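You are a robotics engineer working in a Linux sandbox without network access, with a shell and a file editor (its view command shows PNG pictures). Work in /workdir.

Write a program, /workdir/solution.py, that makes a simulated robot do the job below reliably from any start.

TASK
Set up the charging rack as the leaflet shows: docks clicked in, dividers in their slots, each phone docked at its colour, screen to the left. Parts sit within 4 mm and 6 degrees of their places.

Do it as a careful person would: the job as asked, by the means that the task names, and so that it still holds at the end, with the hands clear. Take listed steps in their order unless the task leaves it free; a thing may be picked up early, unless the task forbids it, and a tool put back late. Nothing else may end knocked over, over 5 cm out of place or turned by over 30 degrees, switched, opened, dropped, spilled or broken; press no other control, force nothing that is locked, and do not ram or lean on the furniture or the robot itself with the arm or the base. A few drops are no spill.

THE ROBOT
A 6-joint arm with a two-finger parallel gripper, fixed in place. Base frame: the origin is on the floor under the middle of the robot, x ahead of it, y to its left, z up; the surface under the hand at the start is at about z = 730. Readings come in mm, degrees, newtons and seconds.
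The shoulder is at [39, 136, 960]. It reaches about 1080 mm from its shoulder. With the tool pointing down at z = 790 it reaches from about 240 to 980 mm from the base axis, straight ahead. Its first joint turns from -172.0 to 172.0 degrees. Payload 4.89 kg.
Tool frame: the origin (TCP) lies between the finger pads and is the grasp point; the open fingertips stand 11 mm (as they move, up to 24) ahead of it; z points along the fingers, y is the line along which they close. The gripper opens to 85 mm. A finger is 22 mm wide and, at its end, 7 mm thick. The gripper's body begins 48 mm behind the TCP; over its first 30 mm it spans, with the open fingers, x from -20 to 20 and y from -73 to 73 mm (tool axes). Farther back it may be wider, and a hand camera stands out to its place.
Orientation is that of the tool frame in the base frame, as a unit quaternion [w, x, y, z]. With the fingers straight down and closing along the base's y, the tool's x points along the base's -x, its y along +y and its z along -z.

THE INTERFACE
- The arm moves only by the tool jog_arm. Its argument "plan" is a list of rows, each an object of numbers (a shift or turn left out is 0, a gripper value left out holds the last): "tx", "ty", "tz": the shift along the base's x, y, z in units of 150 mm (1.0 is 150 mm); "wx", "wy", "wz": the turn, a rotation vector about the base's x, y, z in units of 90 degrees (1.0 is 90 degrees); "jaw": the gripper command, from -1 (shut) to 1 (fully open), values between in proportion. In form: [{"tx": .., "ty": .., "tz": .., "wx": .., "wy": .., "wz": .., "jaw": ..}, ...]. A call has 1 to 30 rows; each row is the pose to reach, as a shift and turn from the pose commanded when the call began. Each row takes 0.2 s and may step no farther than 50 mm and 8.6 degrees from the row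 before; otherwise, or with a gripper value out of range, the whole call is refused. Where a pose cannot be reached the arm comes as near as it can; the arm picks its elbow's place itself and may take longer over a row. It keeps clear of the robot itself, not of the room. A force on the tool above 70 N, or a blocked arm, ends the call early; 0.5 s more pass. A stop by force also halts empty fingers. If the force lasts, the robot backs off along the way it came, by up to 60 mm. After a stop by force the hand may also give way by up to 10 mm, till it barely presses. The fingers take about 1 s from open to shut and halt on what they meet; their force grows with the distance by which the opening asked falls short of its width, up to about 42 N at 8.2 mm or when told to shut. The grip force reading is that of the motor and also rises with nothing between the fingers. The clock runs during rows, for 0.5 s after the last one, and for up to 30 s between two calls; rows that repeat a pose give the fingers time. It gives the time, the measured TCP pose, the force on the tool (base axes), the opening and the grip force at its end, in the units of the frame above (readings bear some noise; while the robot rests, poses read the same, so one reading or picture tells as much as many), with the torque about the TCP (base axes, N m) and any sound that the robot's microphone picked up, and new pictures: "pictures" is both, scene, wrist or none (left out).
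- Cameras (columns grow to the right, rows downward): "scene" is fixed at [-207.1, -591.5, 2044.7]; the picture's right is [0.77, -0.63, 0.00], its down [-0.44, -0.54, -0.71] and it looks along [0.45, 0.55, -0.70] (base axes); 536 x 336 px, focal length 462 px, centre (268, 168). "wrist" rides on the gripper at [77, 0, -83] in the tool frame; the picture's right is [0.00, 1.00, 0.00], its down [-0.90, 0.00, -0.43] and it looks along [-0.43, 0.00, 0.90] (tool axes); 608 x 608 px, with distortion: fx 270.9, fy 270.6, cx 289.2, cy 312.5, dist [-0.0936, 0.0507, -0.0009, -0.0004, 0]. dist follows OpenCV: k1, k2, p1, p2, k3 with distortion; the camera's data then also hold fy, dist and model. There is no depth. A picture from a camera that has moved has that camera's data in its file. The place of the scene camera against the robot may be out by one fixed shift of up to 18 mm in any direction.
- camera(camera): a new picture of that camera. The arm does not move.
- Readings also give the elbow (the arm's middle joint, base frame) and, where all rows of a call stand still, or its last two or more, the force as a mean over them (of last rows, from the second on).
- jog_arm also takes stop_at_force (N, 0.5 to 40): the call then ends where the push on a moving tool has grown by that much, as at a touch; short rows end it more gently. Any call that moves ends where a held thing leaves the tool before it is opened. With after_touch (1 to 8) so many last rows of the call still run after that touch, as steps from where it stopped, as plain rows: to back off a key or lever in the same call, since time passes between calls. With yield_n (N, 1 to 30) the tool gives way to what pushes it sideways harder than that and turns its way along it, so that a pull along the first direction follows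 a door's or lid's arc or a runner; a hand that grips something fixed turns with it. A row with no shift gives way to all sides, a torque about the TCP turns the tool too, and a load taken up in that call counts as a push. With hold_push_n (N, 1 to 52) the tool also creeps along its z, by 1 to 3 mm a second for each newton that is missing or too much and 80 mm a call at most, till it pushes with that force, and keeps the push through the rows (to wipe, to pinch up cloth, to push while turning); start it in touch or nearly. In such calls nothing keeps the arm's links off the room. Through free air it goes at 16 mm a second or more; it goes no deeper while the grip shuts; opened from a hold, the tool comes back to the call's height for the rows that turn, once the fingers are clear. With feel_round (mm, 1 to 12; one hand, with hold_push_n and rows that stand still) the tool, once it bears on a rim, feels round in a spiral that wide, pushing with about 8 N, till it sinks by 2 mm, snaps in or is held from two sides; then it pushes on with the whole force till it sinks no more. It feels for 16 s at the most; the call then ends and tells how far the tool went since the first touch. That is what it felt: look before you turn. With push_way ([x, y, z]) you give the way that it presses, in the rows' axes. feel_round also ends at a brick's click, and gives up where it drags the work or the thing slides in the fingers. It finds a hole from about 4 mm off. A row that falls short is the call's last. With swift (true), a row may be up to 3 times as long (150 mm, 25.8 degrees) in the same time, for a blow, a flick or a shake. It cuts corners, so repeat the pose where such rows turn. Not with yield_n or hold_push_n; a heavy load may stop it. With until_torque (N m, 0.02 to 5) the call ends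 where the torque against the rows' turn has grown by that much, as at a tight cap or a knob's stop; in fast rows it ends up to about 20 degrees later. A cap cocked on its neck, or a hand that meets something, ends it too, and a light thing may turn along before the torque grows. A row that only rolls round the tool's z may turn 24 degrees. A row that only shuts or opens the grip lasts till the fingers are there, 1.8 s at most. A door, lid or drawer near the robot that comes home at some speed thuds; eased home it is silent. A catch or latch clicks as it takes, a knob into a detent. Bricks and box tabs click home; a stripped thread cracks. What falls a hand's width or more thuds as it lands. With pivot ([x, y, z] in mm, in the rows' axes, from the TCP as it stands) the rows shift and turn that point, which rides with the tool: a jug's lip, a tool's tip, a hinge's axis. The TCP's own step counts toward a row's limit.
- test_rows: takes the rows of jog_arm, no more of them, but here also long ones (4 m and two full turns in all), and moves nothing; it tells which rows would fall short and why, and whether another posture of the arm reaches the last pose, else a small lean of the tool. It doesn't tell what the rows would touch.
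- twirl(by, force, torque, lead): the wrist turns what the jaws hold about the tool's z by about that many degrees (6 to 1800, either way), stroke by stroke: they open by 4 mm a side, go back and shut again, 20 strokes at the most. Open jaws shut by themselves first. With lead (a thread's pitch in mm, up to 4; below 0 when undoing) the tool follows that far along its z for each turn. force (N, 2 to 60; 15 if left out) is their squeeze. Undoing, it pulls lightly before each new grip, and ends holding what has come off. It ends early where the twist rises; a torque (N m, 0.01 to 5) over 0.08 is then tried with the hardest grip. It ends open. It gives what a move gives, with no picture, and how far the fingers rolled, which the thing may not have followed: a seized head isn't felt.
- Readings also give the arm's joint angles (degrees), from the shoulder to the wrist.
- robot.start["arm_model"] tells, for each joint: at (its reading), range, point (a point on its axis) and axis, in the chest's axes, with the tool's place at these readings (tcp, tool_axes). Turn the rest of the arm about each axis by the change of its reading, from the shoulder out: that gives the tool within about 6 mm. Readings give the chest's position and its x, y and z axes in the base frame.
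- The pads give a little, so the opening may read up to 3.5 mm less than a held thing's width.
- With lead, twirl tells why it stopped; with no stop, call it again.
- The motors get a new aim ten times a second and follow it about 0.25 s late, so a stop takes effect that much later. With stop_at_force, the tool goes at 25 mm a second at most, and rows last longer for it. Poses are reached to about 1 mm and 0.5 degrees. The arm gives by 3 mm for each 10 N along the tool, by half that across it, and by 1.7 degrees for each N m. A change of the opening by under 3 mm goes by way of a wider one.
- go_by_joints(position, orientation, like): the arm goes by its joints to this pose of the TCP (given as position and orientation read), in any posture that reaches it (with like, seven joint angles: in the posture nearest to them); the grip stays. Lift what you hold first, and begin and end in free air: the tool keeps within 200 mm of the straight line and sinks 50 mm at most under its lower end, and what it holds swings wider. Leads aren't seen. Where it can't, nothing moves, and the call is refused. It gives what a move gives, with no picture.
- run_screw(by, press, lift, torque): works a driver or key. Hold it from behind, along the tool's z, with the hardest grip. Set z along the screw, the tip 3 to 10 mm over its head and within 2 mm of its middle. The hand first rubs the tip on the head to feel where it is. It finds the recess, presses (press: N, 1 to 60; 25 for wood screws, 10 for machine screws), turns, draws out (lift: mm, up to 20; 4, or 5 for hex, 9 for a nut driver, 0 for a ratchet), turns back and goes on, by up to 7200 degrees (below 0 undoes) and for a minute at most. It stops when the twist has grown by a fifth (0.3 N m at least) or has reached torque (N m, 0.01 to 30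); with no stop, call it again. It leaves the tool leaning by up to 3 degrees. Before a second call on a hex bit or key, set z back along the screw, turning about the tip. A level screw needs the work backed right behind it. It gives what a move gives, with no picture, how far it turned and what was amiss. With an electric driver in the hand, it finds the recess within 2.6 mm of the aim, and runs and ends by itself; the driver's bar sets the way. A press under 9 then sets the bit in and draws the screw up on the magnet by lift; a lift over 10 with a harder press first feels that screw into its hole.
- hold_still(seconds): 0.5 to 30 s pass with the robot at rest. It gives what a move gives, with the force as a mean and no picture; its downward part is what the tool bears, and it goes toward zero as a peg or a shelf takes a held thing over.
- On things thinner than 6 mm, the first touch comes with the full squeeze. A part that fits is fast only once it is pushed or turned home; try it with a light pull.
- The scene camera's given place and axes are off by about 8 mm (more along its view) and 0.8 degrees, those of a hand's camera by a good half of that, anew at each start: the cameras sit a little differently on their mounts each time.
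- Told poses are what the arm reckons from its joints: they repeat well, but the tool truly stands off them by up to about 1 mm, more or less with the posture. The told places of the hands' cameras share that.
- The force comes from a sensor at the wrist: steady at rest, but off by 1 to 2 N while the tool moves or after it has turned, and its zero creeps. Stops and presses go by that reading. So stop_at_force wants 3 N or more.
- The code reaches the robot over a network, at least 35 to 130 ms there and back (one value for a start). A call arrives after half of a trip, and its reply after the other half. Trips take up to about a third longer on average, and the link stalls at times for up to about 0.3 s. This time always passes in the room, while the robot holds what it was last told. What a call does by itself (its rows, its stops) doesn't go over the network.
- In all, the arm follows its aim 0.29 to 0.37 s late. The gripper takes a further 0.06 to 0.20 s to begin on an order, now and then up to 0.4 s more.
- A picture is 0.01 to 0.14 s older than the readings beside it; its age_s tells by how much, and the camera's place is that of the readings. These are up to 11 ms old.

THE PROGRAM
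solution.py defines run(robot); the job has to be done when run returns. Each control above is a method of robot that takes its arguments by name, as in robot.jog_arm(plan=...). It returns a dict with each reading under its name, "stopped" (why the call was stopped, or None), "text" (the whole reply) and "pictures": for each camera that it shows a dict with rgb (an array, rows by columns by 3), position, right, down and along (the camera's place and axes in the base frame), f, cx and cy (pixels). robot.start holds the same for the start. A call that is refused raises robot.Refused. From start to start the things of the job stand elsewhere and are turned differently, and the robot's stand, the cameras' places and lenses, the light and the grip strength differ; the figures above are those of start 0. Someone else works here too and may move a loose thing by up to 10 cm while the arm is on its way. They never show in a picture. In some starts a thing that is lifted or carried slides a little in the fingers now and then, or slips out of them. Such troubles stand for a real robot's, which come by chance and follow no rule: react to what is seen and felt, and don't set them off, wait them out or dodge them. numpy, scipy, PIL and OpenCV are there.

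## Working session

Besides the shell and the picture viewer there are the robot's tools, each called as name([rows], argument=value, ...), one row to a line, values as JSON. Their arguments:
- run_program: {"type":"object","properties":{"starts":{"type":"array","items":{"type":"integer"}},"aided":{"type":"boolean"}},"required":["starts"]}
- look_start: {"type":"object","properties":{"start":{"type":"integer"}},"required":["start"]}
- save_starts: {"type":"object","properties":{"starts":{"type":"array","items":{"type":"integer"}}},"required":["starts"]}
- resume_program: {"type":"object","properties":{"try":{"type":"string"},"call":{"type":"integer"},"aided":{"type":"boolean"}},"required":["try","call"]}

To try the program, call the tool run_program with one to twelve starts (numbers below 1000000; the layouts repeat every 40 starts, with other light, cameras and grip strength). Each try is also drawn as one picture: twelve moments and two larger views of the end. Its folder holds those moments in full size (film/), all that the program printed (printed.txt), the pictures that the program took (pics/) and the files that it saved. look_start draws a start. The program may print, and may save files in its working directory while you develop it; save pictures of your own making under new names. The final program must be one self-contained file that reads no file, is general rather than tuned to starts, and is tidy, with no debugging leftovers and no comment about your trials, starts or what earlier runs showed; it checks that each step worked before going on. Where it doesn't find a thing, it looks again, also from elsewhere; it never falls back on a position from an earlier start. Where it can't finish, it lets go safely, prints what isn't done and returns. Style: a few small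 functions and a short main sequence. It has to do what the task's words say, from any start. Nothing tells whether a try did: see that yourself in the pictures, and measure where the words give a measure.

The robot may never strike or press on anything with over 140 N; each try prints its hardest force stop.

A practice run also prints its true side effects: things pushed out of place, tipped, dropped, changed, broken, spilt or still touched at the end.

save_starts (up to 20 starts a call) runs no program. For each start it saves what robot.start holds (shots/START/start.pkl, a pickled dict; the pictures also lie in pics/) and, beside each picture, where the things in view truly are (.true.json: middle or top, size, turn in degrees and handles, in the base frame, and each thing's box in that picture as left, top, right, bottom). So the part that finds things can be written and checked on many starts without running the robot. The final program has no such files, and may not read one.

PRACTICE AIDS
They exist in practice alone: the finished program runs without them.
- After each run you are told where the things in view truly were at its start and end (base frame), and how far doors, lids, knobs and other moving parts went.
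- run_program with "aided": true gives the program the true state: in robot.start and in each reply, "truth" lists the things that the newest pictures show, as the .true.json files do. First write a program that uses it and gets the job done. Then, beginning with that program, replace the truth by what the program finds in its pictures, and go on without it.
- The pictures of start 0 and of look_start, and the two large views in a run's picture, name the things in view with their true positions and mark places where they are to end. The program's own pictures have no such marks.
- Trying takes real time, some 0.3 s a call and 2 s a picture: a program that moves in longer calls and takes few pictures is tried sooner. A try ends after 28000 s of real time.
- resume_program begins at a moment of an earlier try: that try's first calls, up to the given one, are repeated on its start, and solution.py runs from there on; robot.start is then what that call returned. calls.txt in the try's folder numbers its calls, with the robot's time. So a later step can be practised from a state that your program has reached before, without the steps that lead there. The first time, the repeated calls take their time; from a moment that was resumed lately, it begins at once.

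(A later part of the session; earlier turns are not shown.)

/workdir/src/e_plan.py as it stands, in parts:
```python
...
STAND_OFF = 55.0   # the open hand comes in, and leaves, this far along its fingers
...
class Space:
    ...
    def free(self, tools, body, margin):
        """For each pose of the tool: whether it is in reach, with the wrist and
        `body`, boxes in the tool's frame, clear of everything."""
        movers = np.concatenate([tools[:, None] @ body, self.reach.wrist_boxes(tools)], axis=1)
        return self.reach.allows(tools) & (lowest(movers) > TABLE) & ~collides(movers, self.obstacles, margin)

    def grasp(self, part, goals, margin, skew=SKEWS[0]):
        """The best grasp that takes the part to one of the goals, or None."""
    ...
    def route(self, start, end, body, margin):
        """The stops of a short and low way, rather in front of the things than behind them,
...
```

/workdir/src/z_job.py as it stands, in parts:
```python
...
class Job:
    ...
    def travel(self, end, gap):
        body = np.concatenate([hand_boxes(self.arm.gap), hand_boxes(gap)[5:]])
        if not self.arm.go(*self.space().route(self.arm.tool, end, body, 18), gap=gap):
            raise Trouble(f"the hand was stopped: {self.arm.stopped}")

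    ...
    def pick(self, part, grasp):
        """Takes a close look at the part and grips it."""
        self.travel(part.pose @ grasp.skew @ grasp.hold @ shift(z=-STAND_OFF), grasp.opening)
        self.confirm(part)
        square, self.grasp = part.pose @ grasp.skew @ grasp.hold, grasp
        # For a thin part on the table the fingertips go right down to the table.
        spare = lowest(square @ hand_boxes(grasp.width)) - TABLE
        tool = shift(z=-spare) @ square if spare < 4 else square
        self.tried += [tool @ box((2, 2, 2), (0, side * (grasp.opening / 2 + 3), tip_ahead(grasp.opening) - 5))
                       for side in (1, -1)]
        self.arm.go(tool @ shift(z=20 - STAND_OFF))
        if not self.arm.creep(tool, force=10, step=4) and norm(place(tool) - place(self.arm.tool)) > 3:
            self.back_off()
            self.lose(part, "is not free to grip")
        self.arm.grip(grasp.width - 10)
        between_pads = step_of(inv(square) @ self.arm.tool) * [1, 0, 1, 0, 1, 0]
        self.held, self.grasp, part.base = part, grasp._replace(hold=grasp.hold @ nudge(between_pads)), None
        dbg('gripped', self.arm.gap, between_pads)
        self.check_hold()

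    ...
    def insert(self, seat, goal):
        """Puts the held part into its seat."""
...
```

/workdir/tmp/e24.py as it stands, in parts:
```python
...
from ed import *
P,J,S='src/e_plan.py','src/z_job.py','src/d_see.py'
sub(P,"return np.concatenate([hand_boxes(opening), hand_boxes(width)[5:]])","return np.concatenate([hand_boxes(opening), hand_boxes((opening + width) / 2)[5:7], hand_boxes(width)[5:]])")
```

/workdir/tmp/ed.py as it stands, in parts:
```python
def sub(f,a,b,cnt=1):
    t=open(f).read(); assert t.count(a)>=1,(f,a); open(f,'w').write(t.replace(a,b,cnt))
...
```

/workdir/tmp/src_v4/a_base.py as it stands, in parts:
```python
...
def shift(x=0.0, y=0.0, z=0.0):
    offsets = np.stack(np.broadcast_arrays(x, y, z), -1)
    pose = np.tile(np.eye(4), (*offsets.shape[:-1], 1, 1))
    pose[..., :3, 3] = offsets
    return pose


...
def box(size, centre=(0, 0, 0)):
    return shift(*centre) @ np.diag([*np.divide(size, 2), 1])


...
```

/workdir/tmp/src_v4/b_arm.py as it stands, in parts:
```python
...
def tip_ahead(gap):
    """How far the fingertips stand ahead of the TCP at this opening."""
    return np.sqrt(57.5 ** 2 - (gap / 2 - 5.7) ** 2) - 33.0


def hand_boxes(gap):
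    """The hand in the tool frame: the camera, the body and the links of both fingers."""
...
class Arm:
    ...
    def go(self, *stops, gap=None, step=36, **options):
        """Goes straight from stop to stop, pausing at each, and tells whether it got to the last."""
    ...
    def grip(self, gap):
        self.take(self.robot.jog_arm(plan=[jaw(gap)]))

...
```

run_program(starts=[80,83,84,125,137,62,66,67], aided=true)

```text
start 80: the program ran to its end; ended at 1234 s after 451 calls; force stops 0; side effects: none; picture: runs/020_start80/film.png
truly, at the start (base frame, mm): black divider middle [496.0, 24.0, 766.0], turned -4.0 degrees; black divider middle [528.0, 21.0, 766.0], turned -4.0 degrees; black divider middle [560.0, 19.0, 766.0], turned -4.0 degrees; black divider middle [592.0, 17.0, 766.0], turned -4.0 degrees; black divider middle [624.0, 14.0, 766.0], turned -4.0 degrees; black divider middle [656.0, 12.0, 766.0], turned -4.0 degrees; black divider middle [688.0, 10.0, 766.0], turned -4.0 degrees; small red phone middle [612.0, 573.0, 796.0], turned -3.0 degrees; small blue phone middle [486.0, 580.0, 796.0], turned -3.0 degrees; small green phone middle [696.0, 569.0, 796.0], turned -3.0 degrees; small yellow phone middle [528.0, 578.0, 796.0], turned -3.0 degrees; small white phone middle [654.0, 571.0, 796.0], turned -3.0 degrees; small purple phone middle [570.0, 576.0, 796.0], turned -3.0 degrees; white dock middle [611.0, 490.0, 747.0], turned -75.0 degrees; white dock middle [713.0, 348.0, 756.0], turned -89.0 degrees; white dock middle [714.0, 298.0, 756.0], turned -89.0 degrees
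truly, at the end (base frame, mm): black divider middle [580.0, 419.0, 770.0], turned 90.0 degrees; black divider middle [580.0, 370.0, 770.0], turned 90.0 degrees; black divider middle [580.0, 320.0, 770.0], turned 90.0 degrees; black divider middle [580.0, 270.0, 770.0], turned -90.0 degrees; black divider middle [580.0, 220.0, 770.0], turned 90.0 degrees; black divider middle [580.0, 170.0, 770.0], turned 90.0 degrees; black divider middle [580.0, 120.0, 770.0], turned 90.0 degrees; small red phone middle [580.0, 395.0, 820.0], turned -89.0 degrees; small blue phone middle [580.0, 345.0, 820.0], turned -90.0 degrees; small green phone middle [580.0, 295.0, 820.0], turned -90.0 degrees; small yellow phone middle [580.0, 245.0, 820.0], turned -90.0 degrees; small white phone middle [580.0, 195.0, 820.0], turned -90.0 degrees; small purple phone middle [580.0, 145.0, 820.0], turned -90.0 degrees; white dock middle [580.0, 395.0, 759.0], turned -89.0 degrees; white dock middle [580.0, 295.0, 759.0], turned -90.0 degrees; white dock middle [580.0, 245.0, 759.0], turned -90.0 degrees
Looking again: the dock is not in the fingers
Looking again: the divider is not in the fingers
Looking again: the blue phone is not in the fingers
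The rack is set up.

start 83: the program ran to its end; ended at 1696 s after 567 calls; force stops 0; side effects: none; picture: runs/020_start83/film.png
truly, at the start (base frame, mm): black divider middle [682.0, 46.0, 766.0], turned 26.0 degrees; black divider middle [711.0, 60.0, 766.0], turned 26.0 degrees; black divider middle [740.0, 74.0, 766.0], turned 26.0 degrees; black divider middle [769.0, 88.0, 766.0], turned 26.0 degrees; black divider middle [797.0, 102.0, 766.0], turned 26.0 degrees; black divider middle [826.0, 116.0, 766.0], turned 26.0 degrees; black divider middle [855.0, 130.0, 766.0], turned 26.0 degrees; small red phone middle [699.0, 689.0, 796.0], turned -5.0 degrees; small blue phone middle [573.0, 699.0, 796.0], turned -5.0 degrees; small green phone middle [782.0, 682.0, 796.0], turned -5.0 degrees; small yellow phone middle [615.0, 696.0, 796.0], turned -5.0 degrees; small white phone middle [741.0, 685.0, 796.0], turned -5.0 degrees; small purple phone middle [657.0, 692.0, 796.0], turned -5.0 degrees; white dock middle [815.0, 592.0, 747.0], turned -4.0 degrees; white dock middle [786.0, 480.0, 756.0], turned -91.0 degrees; white dock middle [785.0, 430.0, 756.0], turned -91.0 degrees
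truly, at the end (base frame, mm): black divider middle [680.0, 219.0, 770.0], turned 90.0 degrees; black divider middle [680.0, 270.0, 770.0], turned 90.0 degrees; black divider middle [680.0, 321.0, 770.0], turned 90.0 degrees; black divider middle [680.0, 371.0, 770.0], turned 90.0 degrees; black divider middle [680.0, 420.0, 770.0], turned 90.0 degrees; black divider middle [680.0, 469.0, 770.0], turned 90.0 degrees; black divider middle [680.0, 520.0, 770.0], turned 90.0 degrees; small red phone middle [680.0, 495.0, 820.0], turned -90.0 degrees; small blue phone middle [680.0, 445.0, 820.0], turned -90.0 degrees; small green phone middle [680.0, 395.0, 820.0], turned -90.0 degrees; small yellow phone middle [680.0, 345.0, 820.0], turned -90.0 degrees; small white phone middle [680.0, 295.0, 820.0], turned -90.0 degrees; small purple phone middle [680.0, 245.0, 820.0], turned -90.0 degrees; white dock middle [680.0, 495.0, 759.0], turned -90.0 degrees; white dock middle [680.0, 395.0, 759.0], turned -90.0 degrees; white dock middle [680.0, 345.0, 759.0], turned -90.0 degrees
Looking again: the dock is not in the fingers
Looking again: the divider is not in the fingers
Looking again: the divider is not in the fingers
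Looking again: the white phone is not in the fingers
The rack is set up.

start 84: the program ran to its end; ended at 1604 s after 580 calls; force stops 0; side effects: none; picture: runs/020_start84/film.png
truly, at the start (base frame, mm): black divider middle [621.0, 30.0, 766.0], turned -4.0 degrees; black divider middle [653.0, 28.0, 766.0], turned -4.0 degrees; black divider middle [685.0, 25.0, 766.0], turned -4.0 degrees; black divider middle [717.0, 23.0, 766.0], turned -4.0 degrees; black divider middle [749.0, 21.0, 766.0], turned -4.0 degrees; black divider middle [780.0, 18.0, 766.0], turned -4.0 degrees; black divider middle [812.0, 16.0, 766.0], turned -4.0 degrees; small red phone middle [671.0, 635.0, 796.0], turned -7.0 degrees; small blue phone middle [546.0, 650.0, 796.0], turned -7.0 degrees; small green phone middle [754.0, 625.0, 796.0], turned -7.0 degrees; small yellow phone middle [587.0, 645.0, 796.0], turned -7.0 degrees; small white phone middle [712.0, 630.0, 796.0], turned -7.0 degrees; small purple phone middle [629.0, 640.0, 796.0], turned -7.0 degrees; white dock middle [798.0, 502.0, 747.0], turned 129.0 degrees; white dock middle [780.0, 353.0, 756.0], turned -79.0 degrees; white dock middle [790.0, 304.0, 756.0], turned -79.0 degrees
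truly, at the end (base frame, mm): black divider middle [680.0, 469.0, 770.0], turned 90.0 degrees; black divider middle [680.0, 420.0, 770.0], turned 90.0 degrees; black divider middle [680.0, 369.0, 770.0], turned 90.0 degrees; black divider middle [680.0, 320.0, 770.0], turned -90.0 degrees; black divider middle [680.0, 269.0, 770.0], turned 90.0 degrees; black divider middle [680.0, 220.0, 770.0], turned 90.0 degrees; black divider middle [680.0, 170.0, 770.0], turned 90.0 degrees; small red phone middle [680.0, 445.0, 820.0], turned -90.0 degrees; small blue phone middle [680.0, 395.0, 820.0], turned -90.0 degrees; small green phone middle [680.0, 345.0, 820.0], turned -90.0 degrees; small yellow phone middle [680.0, 295.0, 820.0], turned -91.0 degrees; small white phone middle [680.0, 245.0, 820.0], turned -90.0 degrees; small purple phone middle [680.0, 195.0, 820.0], turned -91.0 degrees; white dock middle [680.0, 445.0, 759.0], turned 90.0 degrees; white dock middle [680.0, 345.0, 759.0], turned -90.0 degrees; white dock middle [680.0, 295.0, 759.0], turned -91.0 degrees
Looking again: the dock is not in the fingers
Looking again: the divider is not in the fingers
Looking again: the divider is not in the fingers
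Looking again: the divider is not in the fingers
Looking again: the green phone is not in the fingers
Looking again: the green phone does not meet the rim
The rack is set up.

start 125: the program ran to its end; ended at 1302 s after 466 calls; force stops 0; side effects: none; picture: runs/020_start125/film.png
truly, at the start (base frame, mm): black divider middle [594.0, 27.0, 766.0], turned 19.0 degrees; black divider middle [624.0, 37.0, 766.0], turned 19.0 degrees; black divider middle [655.0, 47.0, 766.0], turned 19.0 degrees; black divider middle [685.0, 57.0, 766.0], turned 19.0 degrees; black divider middle [715.0, 67.0, 766.0], turned 19.0 degrees; black divider middle [746.0, 77.0, 766.0], turned 19.0 degrees; black divider middle [776.0, 88.0, 766.0], turned 19.0 degrees; small red phone middle [585.0, 623.0, 796.0], turned 16.0 degrees; small blue phone middle [464.0, 589.0, 796.0], turned 16.0 degrees; small green phone middle [666.0, 645.0, 796.0], turned 16.0 degrees; small yellow phone middle [505.0, 600.0, 796.0], turned 16.0 degrees; small white phone middle [626.0, 634.0, 796.0], turned 16.0 degrees; small purple phone middle [545.0, 611.0, 796.0], turned 16.0 degrees; white dock middle [762.0, 477.0, 756.0], turned -103.0 degrees; white dock middle [750.0, 428.0, 756.0], turned -103.0 degrees; white dock middle [739.0, 379.0, 756.0], turned -103.0 degrees
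truly, at the end (base frame, mm): black divider middle [580.0, 221.0, 770.0], turned 90.0 degrees; black divider middle [580.0, 270.0, 770.0], turned 90.0 degrees; black divider middle [580.0, 321.0, 770.0], turned 90.0 degrees; black divider middle [580.0, 370.0, 770.0], turned 90.0 degrees; black divider middle [580.0, 420.0, 770.0], turned 90.0 degrees; black divider middle [580.0, 470.0, 770.0], turned 90.0 degrees; black divider middle [580.0, 520.0, 770.0], turned 90.0 degrees; small red phone middle [580.0, 495.0, 820.0], turned -90.0 degrees; small blue phone middle [580.0, 445.0, 820.0], turned -90.0 degrees; small green phone middle [580.0, 395.0, 820.0], turned -90.0 degrees; small yellow phone middle [580.0, 345.0, 820.0], turned -90.0 degrees; small white phone middle [580.0, 295.0, 820.0], turned -90.0 degrees; small purple phone middle [580.0, 245.0, 820.0], turned -90.0 degrees; white dock middle [580.0, 445.0, 759.0], turned -90.0 degrees; white dock middle [580.0, 395.0, 759.0], turned -90.0 degrees; white dock middle [580.0, 345.0, 759.0], turned -90.0 degrees
Looking again: the dock is not in the fingers
Looking again: the divider is not in the fingers
Looking again: the yellow phone is not in the fingers
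The rack is set up.

start 137: the program ran to its end; ended at 1627 s after 543 calls; force stops 0; side effects: none; picture: runs/020_start137/film.png
truly, at the start (base frame, mm): black divider middle [642.0, -72.0, 766.0], turned 4.0 degrees; black divider middle [674.0, -70.0, 766.0], turned 4.0 degrees; black divider middle [706.0, -67.0, 766.0], turned 4.0 degrees; black divider middle [738.0, -65.0, 766.0], turned 4.0 degrees; black divider middle [770.0, -62.0, 766.0], turned 4.0 degrees; black divider middle [801.0, -60.0, 766.0], turned 4.0 degrees; black divider middle [833.0, -57.0, 766.0], turned 4.0 degrees; small red phone middle [760.0, 542.0, 796.0], turned 28.0 degrees; small blue phone middle [648.0, 484.0, 796.0], turned 28.0 degrees; small green phone middle [834.0, 581.0, 796.0], turned 28.0 degrees; small yellow phone middle [685.0, 503.0, 796.0], turned 28.0 degrees; small white phone middle [797.0, 562.0, 796.0], turned 28.0 degrees; small purple phone middle [722.0, 523.0, 796.0], turned 28.0 degrees; white dock middle [843.0, 385.0, 747.0], turned -61.0 degrees; white dock middle [810.0, 295.0, 756.0], turned -90.0 degrees; white dock middle [810.0, 245.0, 756.0], turned -90.0 degrees
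truly, at the end (base frame, mm): black divider middle [680.0, 70.0, 770.0], turned 90.0 degrees; black divider middle [680.0, 121.0, 770.0], turned 90.0 degrees; black divider middle [680.0, 171.0, 770.0], turned 90.0 degrees; black divider middle [680.0, 220.0, 770.0], turned 90.0 degrees; black divider middle [680.0, 271.0, 770.0], turned 90.0 degrees; black divider middle [680.0, 319.0, 770.0], turned 90.0 degrees; black divider middle [680.0, 369.0, 770.0], turned -90.0 degrees; small red phone middle [680.0, 345.0, 820.0], turned -90.0 degrees; small blue phone middle [680.0, 295.0, 820.0], turned -90.0 degrees; small green phone middle [680.0, 245.0, 820.0], turned -90.0 degrees; small yellow phone middle [680.0, 195.0, 820.0], turned -90.0 degrees; small white phone middle [680.0, 145.0, 820.0], turned 90.0 degrees; small purple phone middle [680.0, 95.0, 820.0], turned -90.0 degrees; white dock middle [680.0, 345.0, 759.0], turned -90.0 degrees; white dock middle [680.0, 195.0, 759.0], turned -90.0 degrees; white dock middle [680.0, 145.0, 759.0], turned -90.0 degrees
Looking again: the dock is not in the fingers
Looking again: the divider is not in the fingers
Looking again: the white phone is not in the fingers
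Looking again: the white phone has moved
The rack is set up.

start 62: the program ran to its end; ended at 1410 s after 494 calls; force stops 0; side effects: none; picture: runs/020_start62/film.png
truly, at the start (base frame, mm): black divider middle [667.0, -45.0, 766.0], turned 13.0 degrees; black divider middle [698.0, -37.0, 766.0], turned 13.0 degrees; black divider middle [729.0, -30.0, 766.0], turned 13.0 degrees; black divider middle [760.0, -23.0, 766.0], turned 13.0 degrees; black divider middle [792.0, -15.0, 766.0], turned 13.0 degrees; black divider middle [823.0, -8.0, 766.0], turned 13.0 degrees; black divider middle [854.0, -1.0, 766.0], turned 13.0 degrees; small red phone middle [801.0, 555.0, 796.0], turned 3.0 degrees; small blue phone middle [675.0, 548.0, 796.0], turned 3.0 degrees; small green phone middle [885.0, 559.0, 796.0], turned 3.0 degrees; small yellow phone middle [717.0, 550.0, 796.0], turned 3.0 degrees; small white phone middle [843.0, 557.0, 796.0], turned 3.0 degrees; small purple phone middle [759.0, 553.0, 796.0], turned 3.0 degrees; white dock middle [831.0, 480.0, 747.0], turned 77.0 degrees; white dock middle [791.0, 354.0, 756.0], turned -86.0 degrees; white dock middle [794.0, 304.0, 756.0], turned -86.0 degrees
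truly, at the end (base frame, mm): black divider middle [680.0, 120.0, 770.0], turned 90.0 degrees; black divider middle [680.0, 170.0, 770.0], turned 90.0 degrees; black divider middle [680.0, 221.0, 770.0], turned 90.0 degrees; black divider middle [680.0, 271.0, 770.0], turned 90.0 degrees; black divider middle [680.0, 319.0, 770.0], turned 90.0 degrees; black divider middle [680.0, 370.0, 770.0], turned 90.0 degrees; black divider middle [680.0, 420.0, 770.0], turned 90.0 degrees; small red phone middle [680.0, 395.0, 820.0], turned -90.0 degrees; small blue phone middle [680.0, 345.0, 820.0], turned -90.0 degrees; small green phone middle [680.0, 295.0, 820.0], turned -90.0 degrees; small yellow phone middle [680.0, 245.0, 820.0], turned -90.0 degrees; small white phone middle [680.0, 195.0, 820.0], turned -90.0 degrees; small purple phone middle [680.0, 145.0, 820.0], turned -90.0 degrees; white dock middle [680.0, 395.0, 759.0], turned 91.0 degrees; white dock middle [680.0, 295.0, 759.0], turned -90.0 degrees; white dock middle [680.0, 245.0, 759.0], turned -90.0 degrees
Looking again: the dock is not in the fingers
Looking again: the divider is not in the fingers
Looking again: the divider is not in the fingers
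Looking again: the red phone is not in the fingers
The rack is set up.

start 66: the program ran to its end; ended at 1641 s after 518 calls; force stops 0; side effects: none; picture: runs/020_start66/film.png
truly, at the start (base frame, mm): black divider middle [687.0, 68.0, 766.0], turned -28.0 degrees; black divider middle [715.0, 53.0, 766.0], turned -28.0 degrees; black divider middle [744.0, 38.0, 766.0], turned -28.0 degrees; black divider middle [772.0, 22.0, 766.0], turned -28.0 degrees; black divider middle [800.0, 7.0, 766.0], turned -28.0 degrees; black divider middle [828.0, -8.0, 766.0], turned -28.0 degrees; black divider middle [856.0, -23.0, 766.0], turned -28.0 degrees; small red phone middle [756.0, 606.0, 796.0], turned -13.0 degrees; small blue phone middle [633.0, 634.0, 796.0], turned -13.0 degrees; small green phone middle [838.0, 587.0, 796.0], turned -13.0 degrees; small yellow phone middle [674.0, 625.0, 796.0], turned -13.0 degrees; small white phone middle [797.0, 596.0, 796.0], turned -13.0 degrees; small purple phone middle [715.0, 615.0, 796.0], turned -13.0 degrees; white dock middle [775.0, 476.0, 747.0], turned 145.0 degrees; white dock middle [848.0, 392.0, 756.0], turned -84.0 degrees; white dock middle [854.0, 343.0, 756.0], turned -84.0 degrees
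truly, at the end (base frame, mm): black divider middle [680.0, 470.0, 770.0], turned 90.0 degrees; black divider middle [680.0, 420.0, 770.0], turned 90.0 degrees; black divider middle [680.0, 369.0, 770.0], turned 90.0 degrees; black divider middle [680.0, 319.0, 770.0], turned 90.0 degrees; black divider middle [680.0, 269.0, 770.0], turned 90.0 degrees; black divider middle [713.0, 36.0, 751.0], turned 138.0 degrees; black divider middle [856.0, -24.0, 766.0], turned -28.0 degrees; small red phone middle [756.0, 606.0, 796.0], turned -13.0 degrees; small blue phone middle [633.0, 634.0, 796.0], turned -13.0 degrees; small green phone middle [838.0, 587.0, 796.0], turned -13.0 degrees; small yellow phone middle [674.0, 625.0, 796.0], turned -13.0 degrees; small white phone middle [797.0, 596.0, 796.0], turned -13.0 degrees; small purple phone middle [715.0, 615.0, 796.0], turned -13.0 degrees; white dock middle [680.0, 445.0, 759.0], turned 90.0 degrees; white dock middle [680.0, 395.0, 759.0], turned -90.0 degrees; white dock middle [680.0, 345.0, 759.0], turned -90.0 degrees
Looking again: the dock is not in the fingers
Looking again: the divider is not in the fingers
Looking again: the divider is not in the fingers
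Looking again: the divider is not in the fingers
Looking again: the divider is not in the fingers
Looking again: the divider is not in the fingers
Looking again: the divider is not in the fingers
Looking again: the divider is not in the fingers
Looking again: the divider is not in the fingers
Stopped because the divider is not in the fingers. Not in the rack: 2 x divider, 1 x red phone, 1 x blue phone, 1 x green phone, 1 x yellow phone, 1 x white phone, 1 x purple phone

start 67: the program ran to its end; ended at 282 s after 106 calls; force stops 0; side effects: none; picture: runs/020_start67/film.png
truly, at the start (base frame, mm): black divider middle [559.0, 85.0, 766.0], turned 8.0 degrees; black divider middle [590.0, 90.0, 766.0], turned 8.0 degrees; black divider middle [622.0, 94.0, 766.0], turned 8.0 degrees; black divider middle [654.0, 98.0, 766.0], turned 8.0 degrees; black divider middle [685.0, 103.0, 766.0], turned 8.0 degrees; black divider middle [717.0, 107.0, 766.0], turned 8.0 degrees; black divider middle [749.0, 112.0, 766.0], turned 8.0 degrees; small red phone middle [593.0, 693.0, 796.0], turned 9.0 degrees; small blue phone middle [468.0, 674.0, 796.0], turned 9.0 degrees; small green phone middle [676.0, 705.0, 796.0], turned 9.0 degrees; small yellow phone middle [510.0, 680.0, 796.0], turned 9.0 degrees; small white phone middle [634.0, 699.0, 796.0], turned 9.0 degrees; small purple phone middle [551.0, 686.0, 796.0], turned 9.0 degrees; white dock middle [609.0, 593.0, 747.0], turned 91.0 degrees; white dock middle [704.0, 424.0, 756.0], turned -73.0 degrees; white dock middle [719.0, 377.0, 756.0], turned -73.0 degrees
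truly, at the end (base frame, mm): black divider middle [559.0, 85.0, 766.0], turned 8.0 degrees; black divider middle [590.0, 90.0, 766.0], turned 8.0 degrees; black divider middle [622.0, 94.0, 766.0], turned 8.0 degrees; black divider middle [654.0, 98.0, 766.0], turned 8.0 degrees; black divider middle [685.0, 103.0, 766.0], turned 8.0 degrees; black divider middle [717.0, 107.0, 766.0], turned 8.0 degrees; black divider middle [749.0, 112.0, 766.0], turned 8.0 degrees; small red phone middle [593.0, 693.0, 796.0], turned 9.0 degrees; small blue phone middle [468.0, 674.0, 796.0], turned 9.0 degrees; small green phone middle [676.0, 705.0, 796.0], turned 9.0 degrees; small yellow phone middle [510.0, 680.0, 796.0], turned 9.0 degrees; small white phone middle [634.0, 699.0, 796.0], turned 9.0 degrees; small purple phone middle [551.0, 686.0, 796.0], turned 9.0 degrees; white dock middle [609.0, 593.0, 747.0], turned 91.0 degrees; white dock middle [704.0, 424.0, 756.0], turned -73.0 degrees; white dock middle [719.0, 377.0, 756.0], turned -73.0 degrees
Looking again: there is no clear way for the hand
Looking again: there is no clear way for the hand
Looking again: there is no clear way for the hand
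Looking again: there is no clear way for the hand
Looking again: there is no clear way for the hand
Looking again: there is no clear way for the hand
Looking again: there is no clear way for the hand
Looking again: there is no clear way for the hand
Stopped because there is no clear way for the hand. Not in the rack: 6 x dock, 7 x divider, 1 x red phone, 1 x blue phone, 1 x green phone, 1 x yellow phone, 1 x white phone, 1 x purple phone
```

```bash
cd /workdir; head -30 runs/020_start67/debug.txt | cut -c1-200; cat tmp/v1.py | head -20
```

```text
[3 t=2.9 cpu=1] rack 0.98
[15 t=29.0 cpu=6] calibrated [-0.88  5.58  1.86 -0.36  0.24 -0.36] [579.66 369.7  751.74  -0.    -0.01   0.19] 0.13 2476
[15 t=29.0 cpu=6] labels ['red phone', 'blue phone', 'green phone', 'yellow phone', 'white phone', 'purple phone']
[25 t=48.9 cpu=12] holder [0.8, 0.86]
[25 t=48.9 cpu=12] stock b0.7 y0.8 p0.8 r0.7 w0.6 g0.6
[25 t=48.9 cpu=14] holder [0.86, 0.82]
[25 t=48.9 cpu=14] stock b0.8 b0.8 b0.9 b0.8 b0.9 b0.9 b0.8
[25 t=48.9 cpu=17] holder [0.97, 0.76]
[25 t=48.9 cpu=17] stock w-0.3 w1.0 w1.0 w1.0 w1.0 w-0.3
[25 t=48.9 cpu=19] stock facing 2853.08
[25 t=48.9 cpu=24] candidate [684.35 208.16 751.55] 0.86 0.97 2922.7
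[25 t=48.9 cpu=25] candidate [684.24 208.19 751.41] 0.85 0.97 2972.4
[25 t=48.9 cpu=25] candidate [684.5  208.14 751.09] 0.86 0.96 2918.77
[25 t=48.9 cpu=26] loose dock [2918. 2501. 2498.]
[25 t=48.9 cpu=29] candidate [608.49 592.1  751.26] 0.99 0.96 2614.67
[25 t=48.9 cpu=29] candidate [608.43 591.87 751.42] 0.99 0.94 2596.68
[25 t=48.9 cpu=29] candidate [608.49 592.12 751.2 ] 0.99 0.96 2614.74
[25 t=48.9 cpu=31] loose dock [2965. 2596. 2596.]
[25 t=48.9 cpu=31] survey
[25 t=48.9 cpu=32] grasp dock [608.43 591.87 751.42] True 18.0 34.0 [-0.    0.   15.91] [1.25 0.   0.  ] [ 0.19  0.01 -0.  ]
[25 t=48.9 cpu=32] TROUBLE there is no clear way for the hand
[35 t=91.7 cpu=35] review blue phone [467.04 673.   795.9 ] 0.6
[35 t=91.7 cpu=36] review yellow phone [508.56 679.32 795.91] 0.82
[35 t=91.7 cpu=36] review purple phone [550.08 685.64 795.91] 0.82
[35 t=91.7 cpu=36] review red phone [591.61 691.96 795.92] 0.63
[35 t=91.7 cpu=36] review white phone [633.13 698.28 795.92] 0.49
[35 t=91.7 cpu=37] review green phone [674.65 704.6  795.93] 0.58
[35 t=91.7 cpu=37] review divider [748.95 111.93 765.86] 0.63
[35 t=91.7 cpu=37] review divider [717.28 107.34 765.86] 0.69
[35 t=91.7 cpu=37] review divider [685.61 102.75 765.86] 0.82
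from kit import *
ims=[]
for arg in sys.argv[1:]:
    d,n,name=arg.split(':'); R=Run(d); n=int(n); v=R.view(n); T=R.state(n)[0]
    v.image=np.clip(255*(v.image/255)**0.7,0,255)
    p=min([t for t in T if name in t.shape.name],key=lambda t:norm(place(t.pose)-place(v.tool)))
    print(arg,p.pose.round(2).tolist(),'tool',v.tool.round(2).tolist(),[t for t in R.truth(n) if norm(t['centre']-place(p.pose))<20])
    ims.append(draw(v,[p],1.3,(80,100,520,560),T))
mont(ims,len(ims),'tmp/m.png')
```

View /workdir/runs/020_start67/film.png

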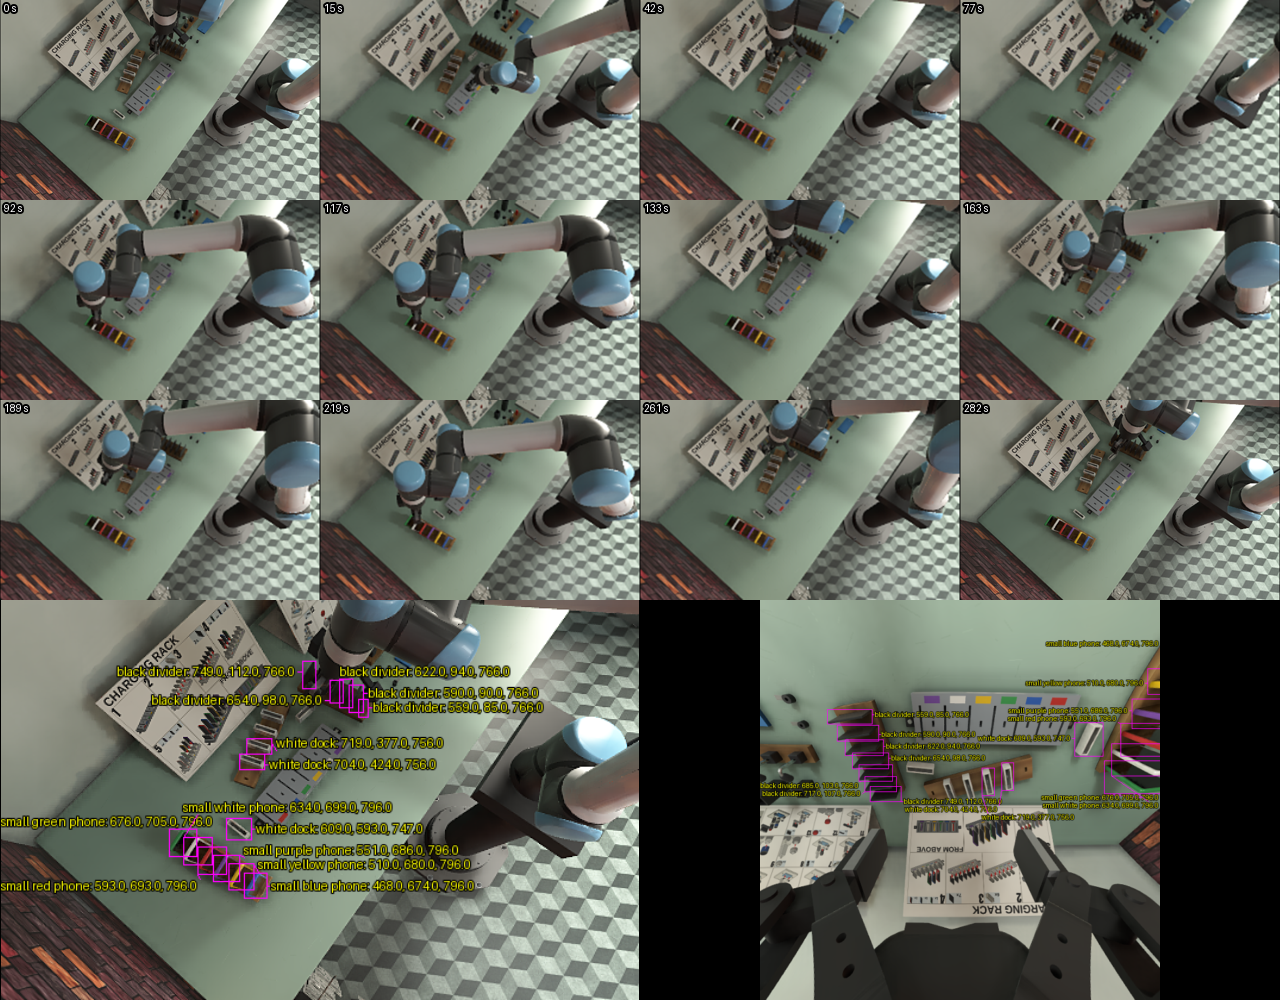

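```bash
cd /workdir && cat > tmp/e25.py <<'E'
import sys; sys.path.insert(0,'tmp')
from ed import *
P,J,S='src/e_plan.py','src/z_job.py','src/d_see.py'
sub(J,"""        body = np.concatenate([hand_boxes(self.arm.gap), hand_boxes(gap)[5:]])
        if not self.arm.go(*self.space().route(self.arm.tool, end, body, 18), gap=gap):
""","""        \"\"\"Takes the empty hand to `end`, with this opening.\"\"\"
        space, body = self.space(), hand_boxes(gap)
        if abs(gap - self.arm.gap) > 3 and space.free(self.arm.tool[None], body, 0)[0]:
            self.arm.grip(gap)
        if not self.arm.go(*space.route(self.arm.tool, end, body, 18), gap=gap):
""")
sub(J,"""        self.tried += [tool @ box((2, 2, 2), (0, side * (grasp.opening / 2 + 3), tip_ahead(grasp.opening) - 5))
                       for side in (1, -1)]
""","")
sub(J,"""        self.travel(part.pose @ grasp.skew @ grasp.hold @ shift(z=-STAND_OFF), grasp.opening)
""","""        tool = part.pose @ grasp.skew @ grasp.hold
        self.tried += [tool @ box((2, 2, 2), (0, side * (grasp.opening / 2 + 3), tip_ahead(grasp.opening) - 5))
                       for side in (1, -1)]
        self.travel(tool @ shift(z=-STAND_OFF), grasp.opening)
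""")
E
python tmp/e25.py; grep -v "review \|candidate\|followed" runs/020_start66/debug.txt | awk '/EMULATED DROP divider/{f=1} f' | cut -c1-190 | head -90
```

```text
[275 t=743.6 cpu=92] EMULATED DROP divider 0.67 [726.3  59.5 845.9]
[277 t=748.5 cpu=92] TROUBLE the divider is not in the fingers
[295 t=786.8 cpu=109] loose divider [24484. 24328. 10067.  1172.]
[295 t=786.8 cpu=109] reviewed
[295 t=786.8 cpu=132] grasp divider [720.46  50.26 749.63] False 70.0 85.0 [ -0.   -17.47 -11.  ] [-28.12  -0.02  -0.23] [-45.   0.  -0.]
[297 t=819.6 cpu=133] before pick divider [720.46  50.26 749.63 -53.83  89.39 -89.57]
[297 t=819.6 cpu=133] at pick divider [720.51  50.3  749.71 -53.66  89.58 -89.76] 0.92 0.96
[300 t=825.9 cpu=133] gripped 62.1 [-0.51  0.   -3.72  0.    0.11 -0.  ]
[302 t=831.4 cpu=133] TROUBLE the divider is not in the fingers
[320 t=869.8 cpu=153] loose divider [23250. 23147. 21024.  7880.  4319.   904.]
[320 t=869.8 cpu=153] reviewed
[320 t=869.8 cpu=177] grasp divider [719.47  47.49 750.01] False 70.0 85.0 [  0.    17.47 -11.  ] [-28.34   0.04  -0.37] [-45.   0.  -0.]
[322 t=902.7 cpu=178] before pick divider [719.47  47.49 750.01  80.18  48.2   47.73]
[322 t=902.7 cpu=178] at pick divider [719.33  47.56 749.86  80.22  48.11  47.63] 0.95 0.93
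[325 t=909.9 cpu=178] gripped 62.3 [-0.4   0.   -3.28  0.   -0.02 -0.  ]
[327 t=915.9 cpu=178] TROUBLE the divider is not in the fingers
[345 t=957.4 cpu=202] loose divider [23209. 23156.  8956.   493.]
[345 t=957.4 cpu=202] reviewed
[345 t=957.4 cpu=234] grasp divider [717.82  44.46 749.54] False 70.0 85.0 [ -0.   -17.47  -6.  ] [-28.08   0.     0.  ] [-45.   0.   0.]
[347 t=990.3 cpu=234] before pick divider [717.82  44.46 749.54 -80.33 -48.19  48.19]
[347 t=990.3 cpu=235] at pick divider [717.8   44.66 749.61 -80.38 -48.07  48.07] 0.95 0.96
[350 t=997.4 cpu=235] gripped 62.1 [-0.61  0.   -4.12  0.    0.03  0.  ]
[352 t=1003.1 cpu=235] TROUBLE the divider is not in the fingers
[370 t=1041.3 cpu=264] loose divider [410.]
[378 t=1080.0 cpu=287] loose divider [410. 293. 200. 188. 170. 124.]
[386 t=1119.1 cpu=294] loose divider [30846. 30745. 12426. 11104.   869.]
[386 t=1119.1 cpu=294] reviewed
[386 t=1119.1 cpu=316] grasp divider [716.61  42.03 750.1 ] False 70.0 85.0 [ -0.   -17.47   6.  ] [-28.37  -0.24  -0.21] [-45.   0.  -0.]
[388 t=1148.7 cpu=316] before pick divider [716.61  42.03 750.1  -53.77  89.77 -89.6 ]
[388 t=1148.7 cpu=317] at pick divider [716.4   42.04 750.11 -53.57  89.98 -89.81] 0.95 0.97
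[391 t=1155.1 cpu=317] gripped 61.2 [ 0.13  0.   -3.75  0.    0.04  0.  ]
[393 t=1160.2 cpu=317] TROUBLE the divider is not in the fingers
[411 t=1196.7 cpu=342] loose divider [377. 323. 235. 207.]
[419 t=1232.6 cpu=362] loose divider [377. 323. 235. 207.]
[427 t=1267.1 cpu=367] loose divider [30435. 30433. 29892. 12207.   737.]
[427 t=1267.1 cpu=367] reviewed
[427 t=1267.1 cpu=388] grasp divider [715.88  40.18 749.87] False 70.0 85.0 [ -0.   -17.47   6.  ] [-28.87   0.11   0.06] [-45.   0.  -0.]
[429 t=1294.9 cpu=388] before pick divider [715.88  40.18 749.87 -53.01  89.86 -89.98]
[429 t=1294.9 cpu=389] at pick divider [715.91  40.32 749.9  -52.85  90.03 -90.14] 0.95 0.96
[432 t=1301.5 cpu=389] gripped 62.3 [ 0.23  0.   -3.71  0.   -0.11 -0.  ]
[434 t=1306.8 cpu=389] TROUBLE the divider is not in the fingers
[452 t=1343.3 cpu=405] loose divider [22901. 22853.  8733.  7634.   220.]
[452 t=1343.3 cpu=405] reviewed
[452 t=1343.3 cpu=430] grasp divider [714.75  37.96 749.81] False 70.0 85.0 [  0.    17.47 -21.  ] [-29.05   0.    -0.  ] [-45.   0.   0.]
[454 t=1376.2 cpu=431] before pick divider [714.75  37.96 749.81  53.   -90.07 -90.07]
[454 t=1376.2 cpu=431] at pick divider [714.65  38.   749.83  52.87 -90.22 -90.22] 0.92 0.98
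[457 t=1382.6 cpu=431] gripped 62.1 [-0.78  0.   -3.3   0.   -0.42 -0.  ]
[459 t=1388.6 cpu=431] TROUBLE the divider is not in the fingers
[477 t=1425.8 cpu=460] loose divider [204.]
[485 t=1463.7 cpu=481] loose divider [204.]
[493 t=1499.4 cpu=505] loose divider [514.]
[501 t=1537.8 cpu=534] loose divider [430. 141.  79.]
[509 t=1582.7 cpu=567] loose divider [430. 141.  79.]
[517 t=1630.6 cpu=575] loose divider [36291. 35838.   402.]
[517 t=1630.6 cpu=575] reviewed
```

```bash
cd /workdir && grep -v "review [^w]\|followed" runs/020_start137/debug.txt | awk '/EMULATED DROP phone/{f=1} f' | cut -c1-190 | head -70
```

```text
[400 t=1164.5 cpu=177] EMULATED DROP phone 0.34 [794.1 384.  906.9]
[402 t=1169.7 cpu=177] TROUBLE the white phone is not in the fingers
[420 t=1207.3 cpu=193] candidate [1013.58 -101.65  796.57] 0.11 0.66 1449.45
[420 t=1207.3 cpu=195] candidate [855.74 453.79 735.42] 0.83 0.89 21055.67
[420 t=1207.3 cpu=195] candidate [856.01 453.8  734.6 ] 0.83 0.88 20958.27
[420 t=1207.3 cpu=195] candidate [855.81 453.8  735.21] 0.83 0.88 21019.53
[420 t=1207.3 cpu=196] candidate [855.99 453.83 734.61] 0.79 0.65 9352.74
[420 t=1207.3 cpu=196] candidate [855.75 453.82 735.37] 0.8 0.65 9428.65
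[420 t=1207.3 cpu=197] candidate [855.97 453.81 734.6 ] 0.81 0.88 20925.59
[420 t=1207.3 cpu=197] candidate [855.63 453.73 735.51] 0.81 0.88 20991.57
[420 t=1207.3 cpu=197] candidate [855.99 453.82 734.61] 0.81 0.65 9355.73
[420 t=1207.3 cpu=198] candidate [855.75 453.79 735.37] 0.82 0.66 9448.94
[420 t=1207.3 cpu=198] loose white phone [20205. 20131. 19994. 19594. 19377.  8874.]
[420 t=1207.3 cpu=198] flips [21055.67  9424.92 21076.92  9424.92] [-0.01  0.01  0.01 -0.01]
[420 t=1207.3 cpu=198] reviewed
[420 t=1207.3 cpu=202] grasp white phone [855.74 453.79 735.42] False 58.0 74.0 [ -0.   -15.57  41.  ] [62.95 -0.54 -0.03] [-45.   0.   0.]
[422 t=1230.5 cpu=203] before pick white phone [ 855.74  453.79  735.42  -26.89 -111.63  112.71]
[422 t=1230.5 cpu=203] at pick white phone [ 855.52  453.48  735.21  -26.63 -111.8   112.88] 0.79 0.83
[425 t=1236.9 cpu=203] gripped 58.1 [ 0.87  0.    0.57 -0.    0.16  0.  ]
[426 t=1240.5 cpu=203] lifted -89.43 1.78 -1.0
[429 t=1255.1 cpu=204] lowered 5.0 [ 0.44 -1.16  0.23  0.2   0.03  0.03] True
[431 t=1260.0 cpu=204] grasp white phone [500.55 219.91 734.5 ] True 58.0 74.0 [ -0.   -17.37  17.37] [-45.  45.   0.] [-89.94 -44.99   0.02]
[433 t=1262.8 cpu=204] before pick white phone [500.55 219.91 734.5  -84.92 -35.18  35.18]
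[433 t=1262.8 cpu=205] at pick white phone [501.55 218.56 734.5  -84.94 -35.12  35.11] 0.8 0.92
[436 t=1269.3 cpu=205] gripped 58.1 [ 0.12  0.   -0.3   0.    0.04  0.  ]
[437 t=1272.9 cpu=205] lifted -89.99 1.87 -1.0
[439 t=1283.7 cpu=205] lowered 5.0 [-0.31  0.61 -1.46  0.05  0.17  0.01] True
[441 t=1289.3 cpu=205] lowered 5.0 [ 0.1  -0.1  17.    0.05  0.17  0.01] True
[442 t=1295.2 cpu=205] felt [-1.04 -0.84  6.16] stopped in row 2: it sank and bears again, or is held from two sides; the commanded pose is now the measured one
[443 t=1298.3 cpu=205] lowered 8.0 [ 0.25 -0.18  6.08  0.3  -0.3   0.08] True
[447 t=1308.9 cpu=205] pressed 10 5.18 True
[448 t=1310.7 cpu=205] pressed 20 5.18 True
[449 t=1312.1 cpu=215] grasp white phone [680.44 144.61 825.78] False 58.0 74.0 [ -0.   -17.37 -17.37] [-89.94 -44.99   0.02] [-45.  45.  -0.]
[451 t=1325.9 cpu=216] before pick white phone [680.44 144.61 825.78  -0.08 179.98  -0.01]
[451 t=1325.9 cpu=216] at pick white phone [680.52 144.35 825.13  -0.01 179.98  -0.02] 0.67 -0.18
[451 t=1325.9 cpu=216] TROUBLE the white phone has moved
[469 t=1365.7 cpu=229] candidate [680.52 144.35 819.94] 0.46 0.16 2314.9
[469 t=1365.7 cpu=237] candidate [334.23 664.39 778.49] 0.21 0.44 158.16
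[469 t=1365.7 cpu=249] candidate [929.65 388.07 734.97] 0.84 0.35 306.15
[469 t=1365.7 cpu=251] candidate [930.   387.86 734.53] 0.84 0.34 291.82
[469 t=1365.7 cpu=252] candidate [929.06 388.12 735.82] 0.83 0.37 335.32
[469 t=1365.7 cpu=252] candidate [927.56 387.79 738.74] 0.94 0.32 367.87
[469 t=1365.7 cpu=253] loose white phone [1369.  347.  296.  283.  278.   34.]
[469 t=1365.7 cpu=253] reviewed
[469 t=1365.7 cpu=253] grasp white phone [680.52 144.35 819.94] True 9.0 25.0 [-0.    0.   56.49] [ 0.01  0.02 -0.02] [ 0.01  0.02 -0.02]
[471 t=1398.9 cpu=253] before pick white phone [680.52 144.35 819.94  -0.02  -0.02   0.01]
[471 t=1398.9 cpu=254] at pick white phone [680.2  144.89 820.16  -0.01  -0.02   0.11] 0.68 0.48
[474 t=1406.0 cpu=254] gripped 8.8 [-0.52 -0.   -0.16  0.    0.36 -0.  ]
[475 t=1409.6 cpu=254] lifted -0.11 2.01 -0.0
[477 t=1416.2 cpu=254] lowered 5.0 [-0.02 -0.36 -5.99 -0.1  -0.    0.11] True
[479 t=1422.1 cpu=254] lowered 5.0 [ 0.18  0.43 17.1  -0.1  -0.    0.11] True
[480 t=1427.4 cpu=254] felt [-0.63  1.23  6.01] stopped in row 2: it sank and bears again, or is held from two sides; the commanded pose is now the measured one
[481 t=1430.6 cpu=254] lowered 8.0 [ 0.11 -0.19  6.    0.02  0.11 -0.01] True
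[485 t=1439.5 cpu=254] pressed 10 5.94 True
[486 t=1441.2 cpu=254] pressed 20 5.94 True
[487 t=1442.7 cpu=267] grasp white phone [680.52 144.35 825.88] False 58.0 74.0 [ -0.   -17.37 -17.37] [90.01 44.98 -0.02] [-45. -45.   0.]
[489 t=1461.1 cpu=267] before pick white phone [680.52 144.35 825.88  -0.01 179.98  -0.02]
[489 t=1461.1 cpu=268] at pick white phone [680.41 144.09 825.83  -0.09 179.98  -0.02] 0.69 0.43
[492 t=1468.0 cpu=268] gripped 58.1 [ 0.09 -0.   -0.08  0.    0.16 -0.  ]
[493 t=1471.6 cpu=268] lifted -0.01 1.72 -0.0
[496 t=1486.7 cpu=268] lowered 5.0 [-0.51 -1.91 -0.76  0.02  0.3   0.13] True
[498 t=1491.6 cpu=268] grasp white phone [500.25 218.62 734.5 ] True 58.0 74.0 [ -0.   -17.37  17.37] [-45.  45.   0.] [-89.83 -44.99   0.03]
[500 t=1497.1 cpu=269] before pick white phone [500.25 218.62 734.5  -84.92 -35.18  35.18]
[500 t=1497.1 cpu=269] at pick white phone [501.04 218.06 734.48 -85.18 -34.28  34.28] 0.7 0.92
[503 t=1503.8 cpu=269] gripped 58.1 [ 0.29 -0.    0.08  0.   -0.45  0.  ]
[504 t=1507.4 cpu=269] lifted -89.96 1.62 -1.0
[506 t=1518.2 cpu=269] lowered 5.0 [ 0.07 -0.28 -0.5   0.11  0.13  0.23] True
[508 t=1527.7 cpu=269] lowered 5.0 [ 0.19  0.04 -0.08  0.18 -0.04 -0.01] True
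[509 t=1530.1 cpu=269] lowered 8.0 [-0.03 -0.12 -0.1   0.11  0.04  0.02] True
[513 t=1541.1 cpu=270] pressed 10 -0.32 True
```

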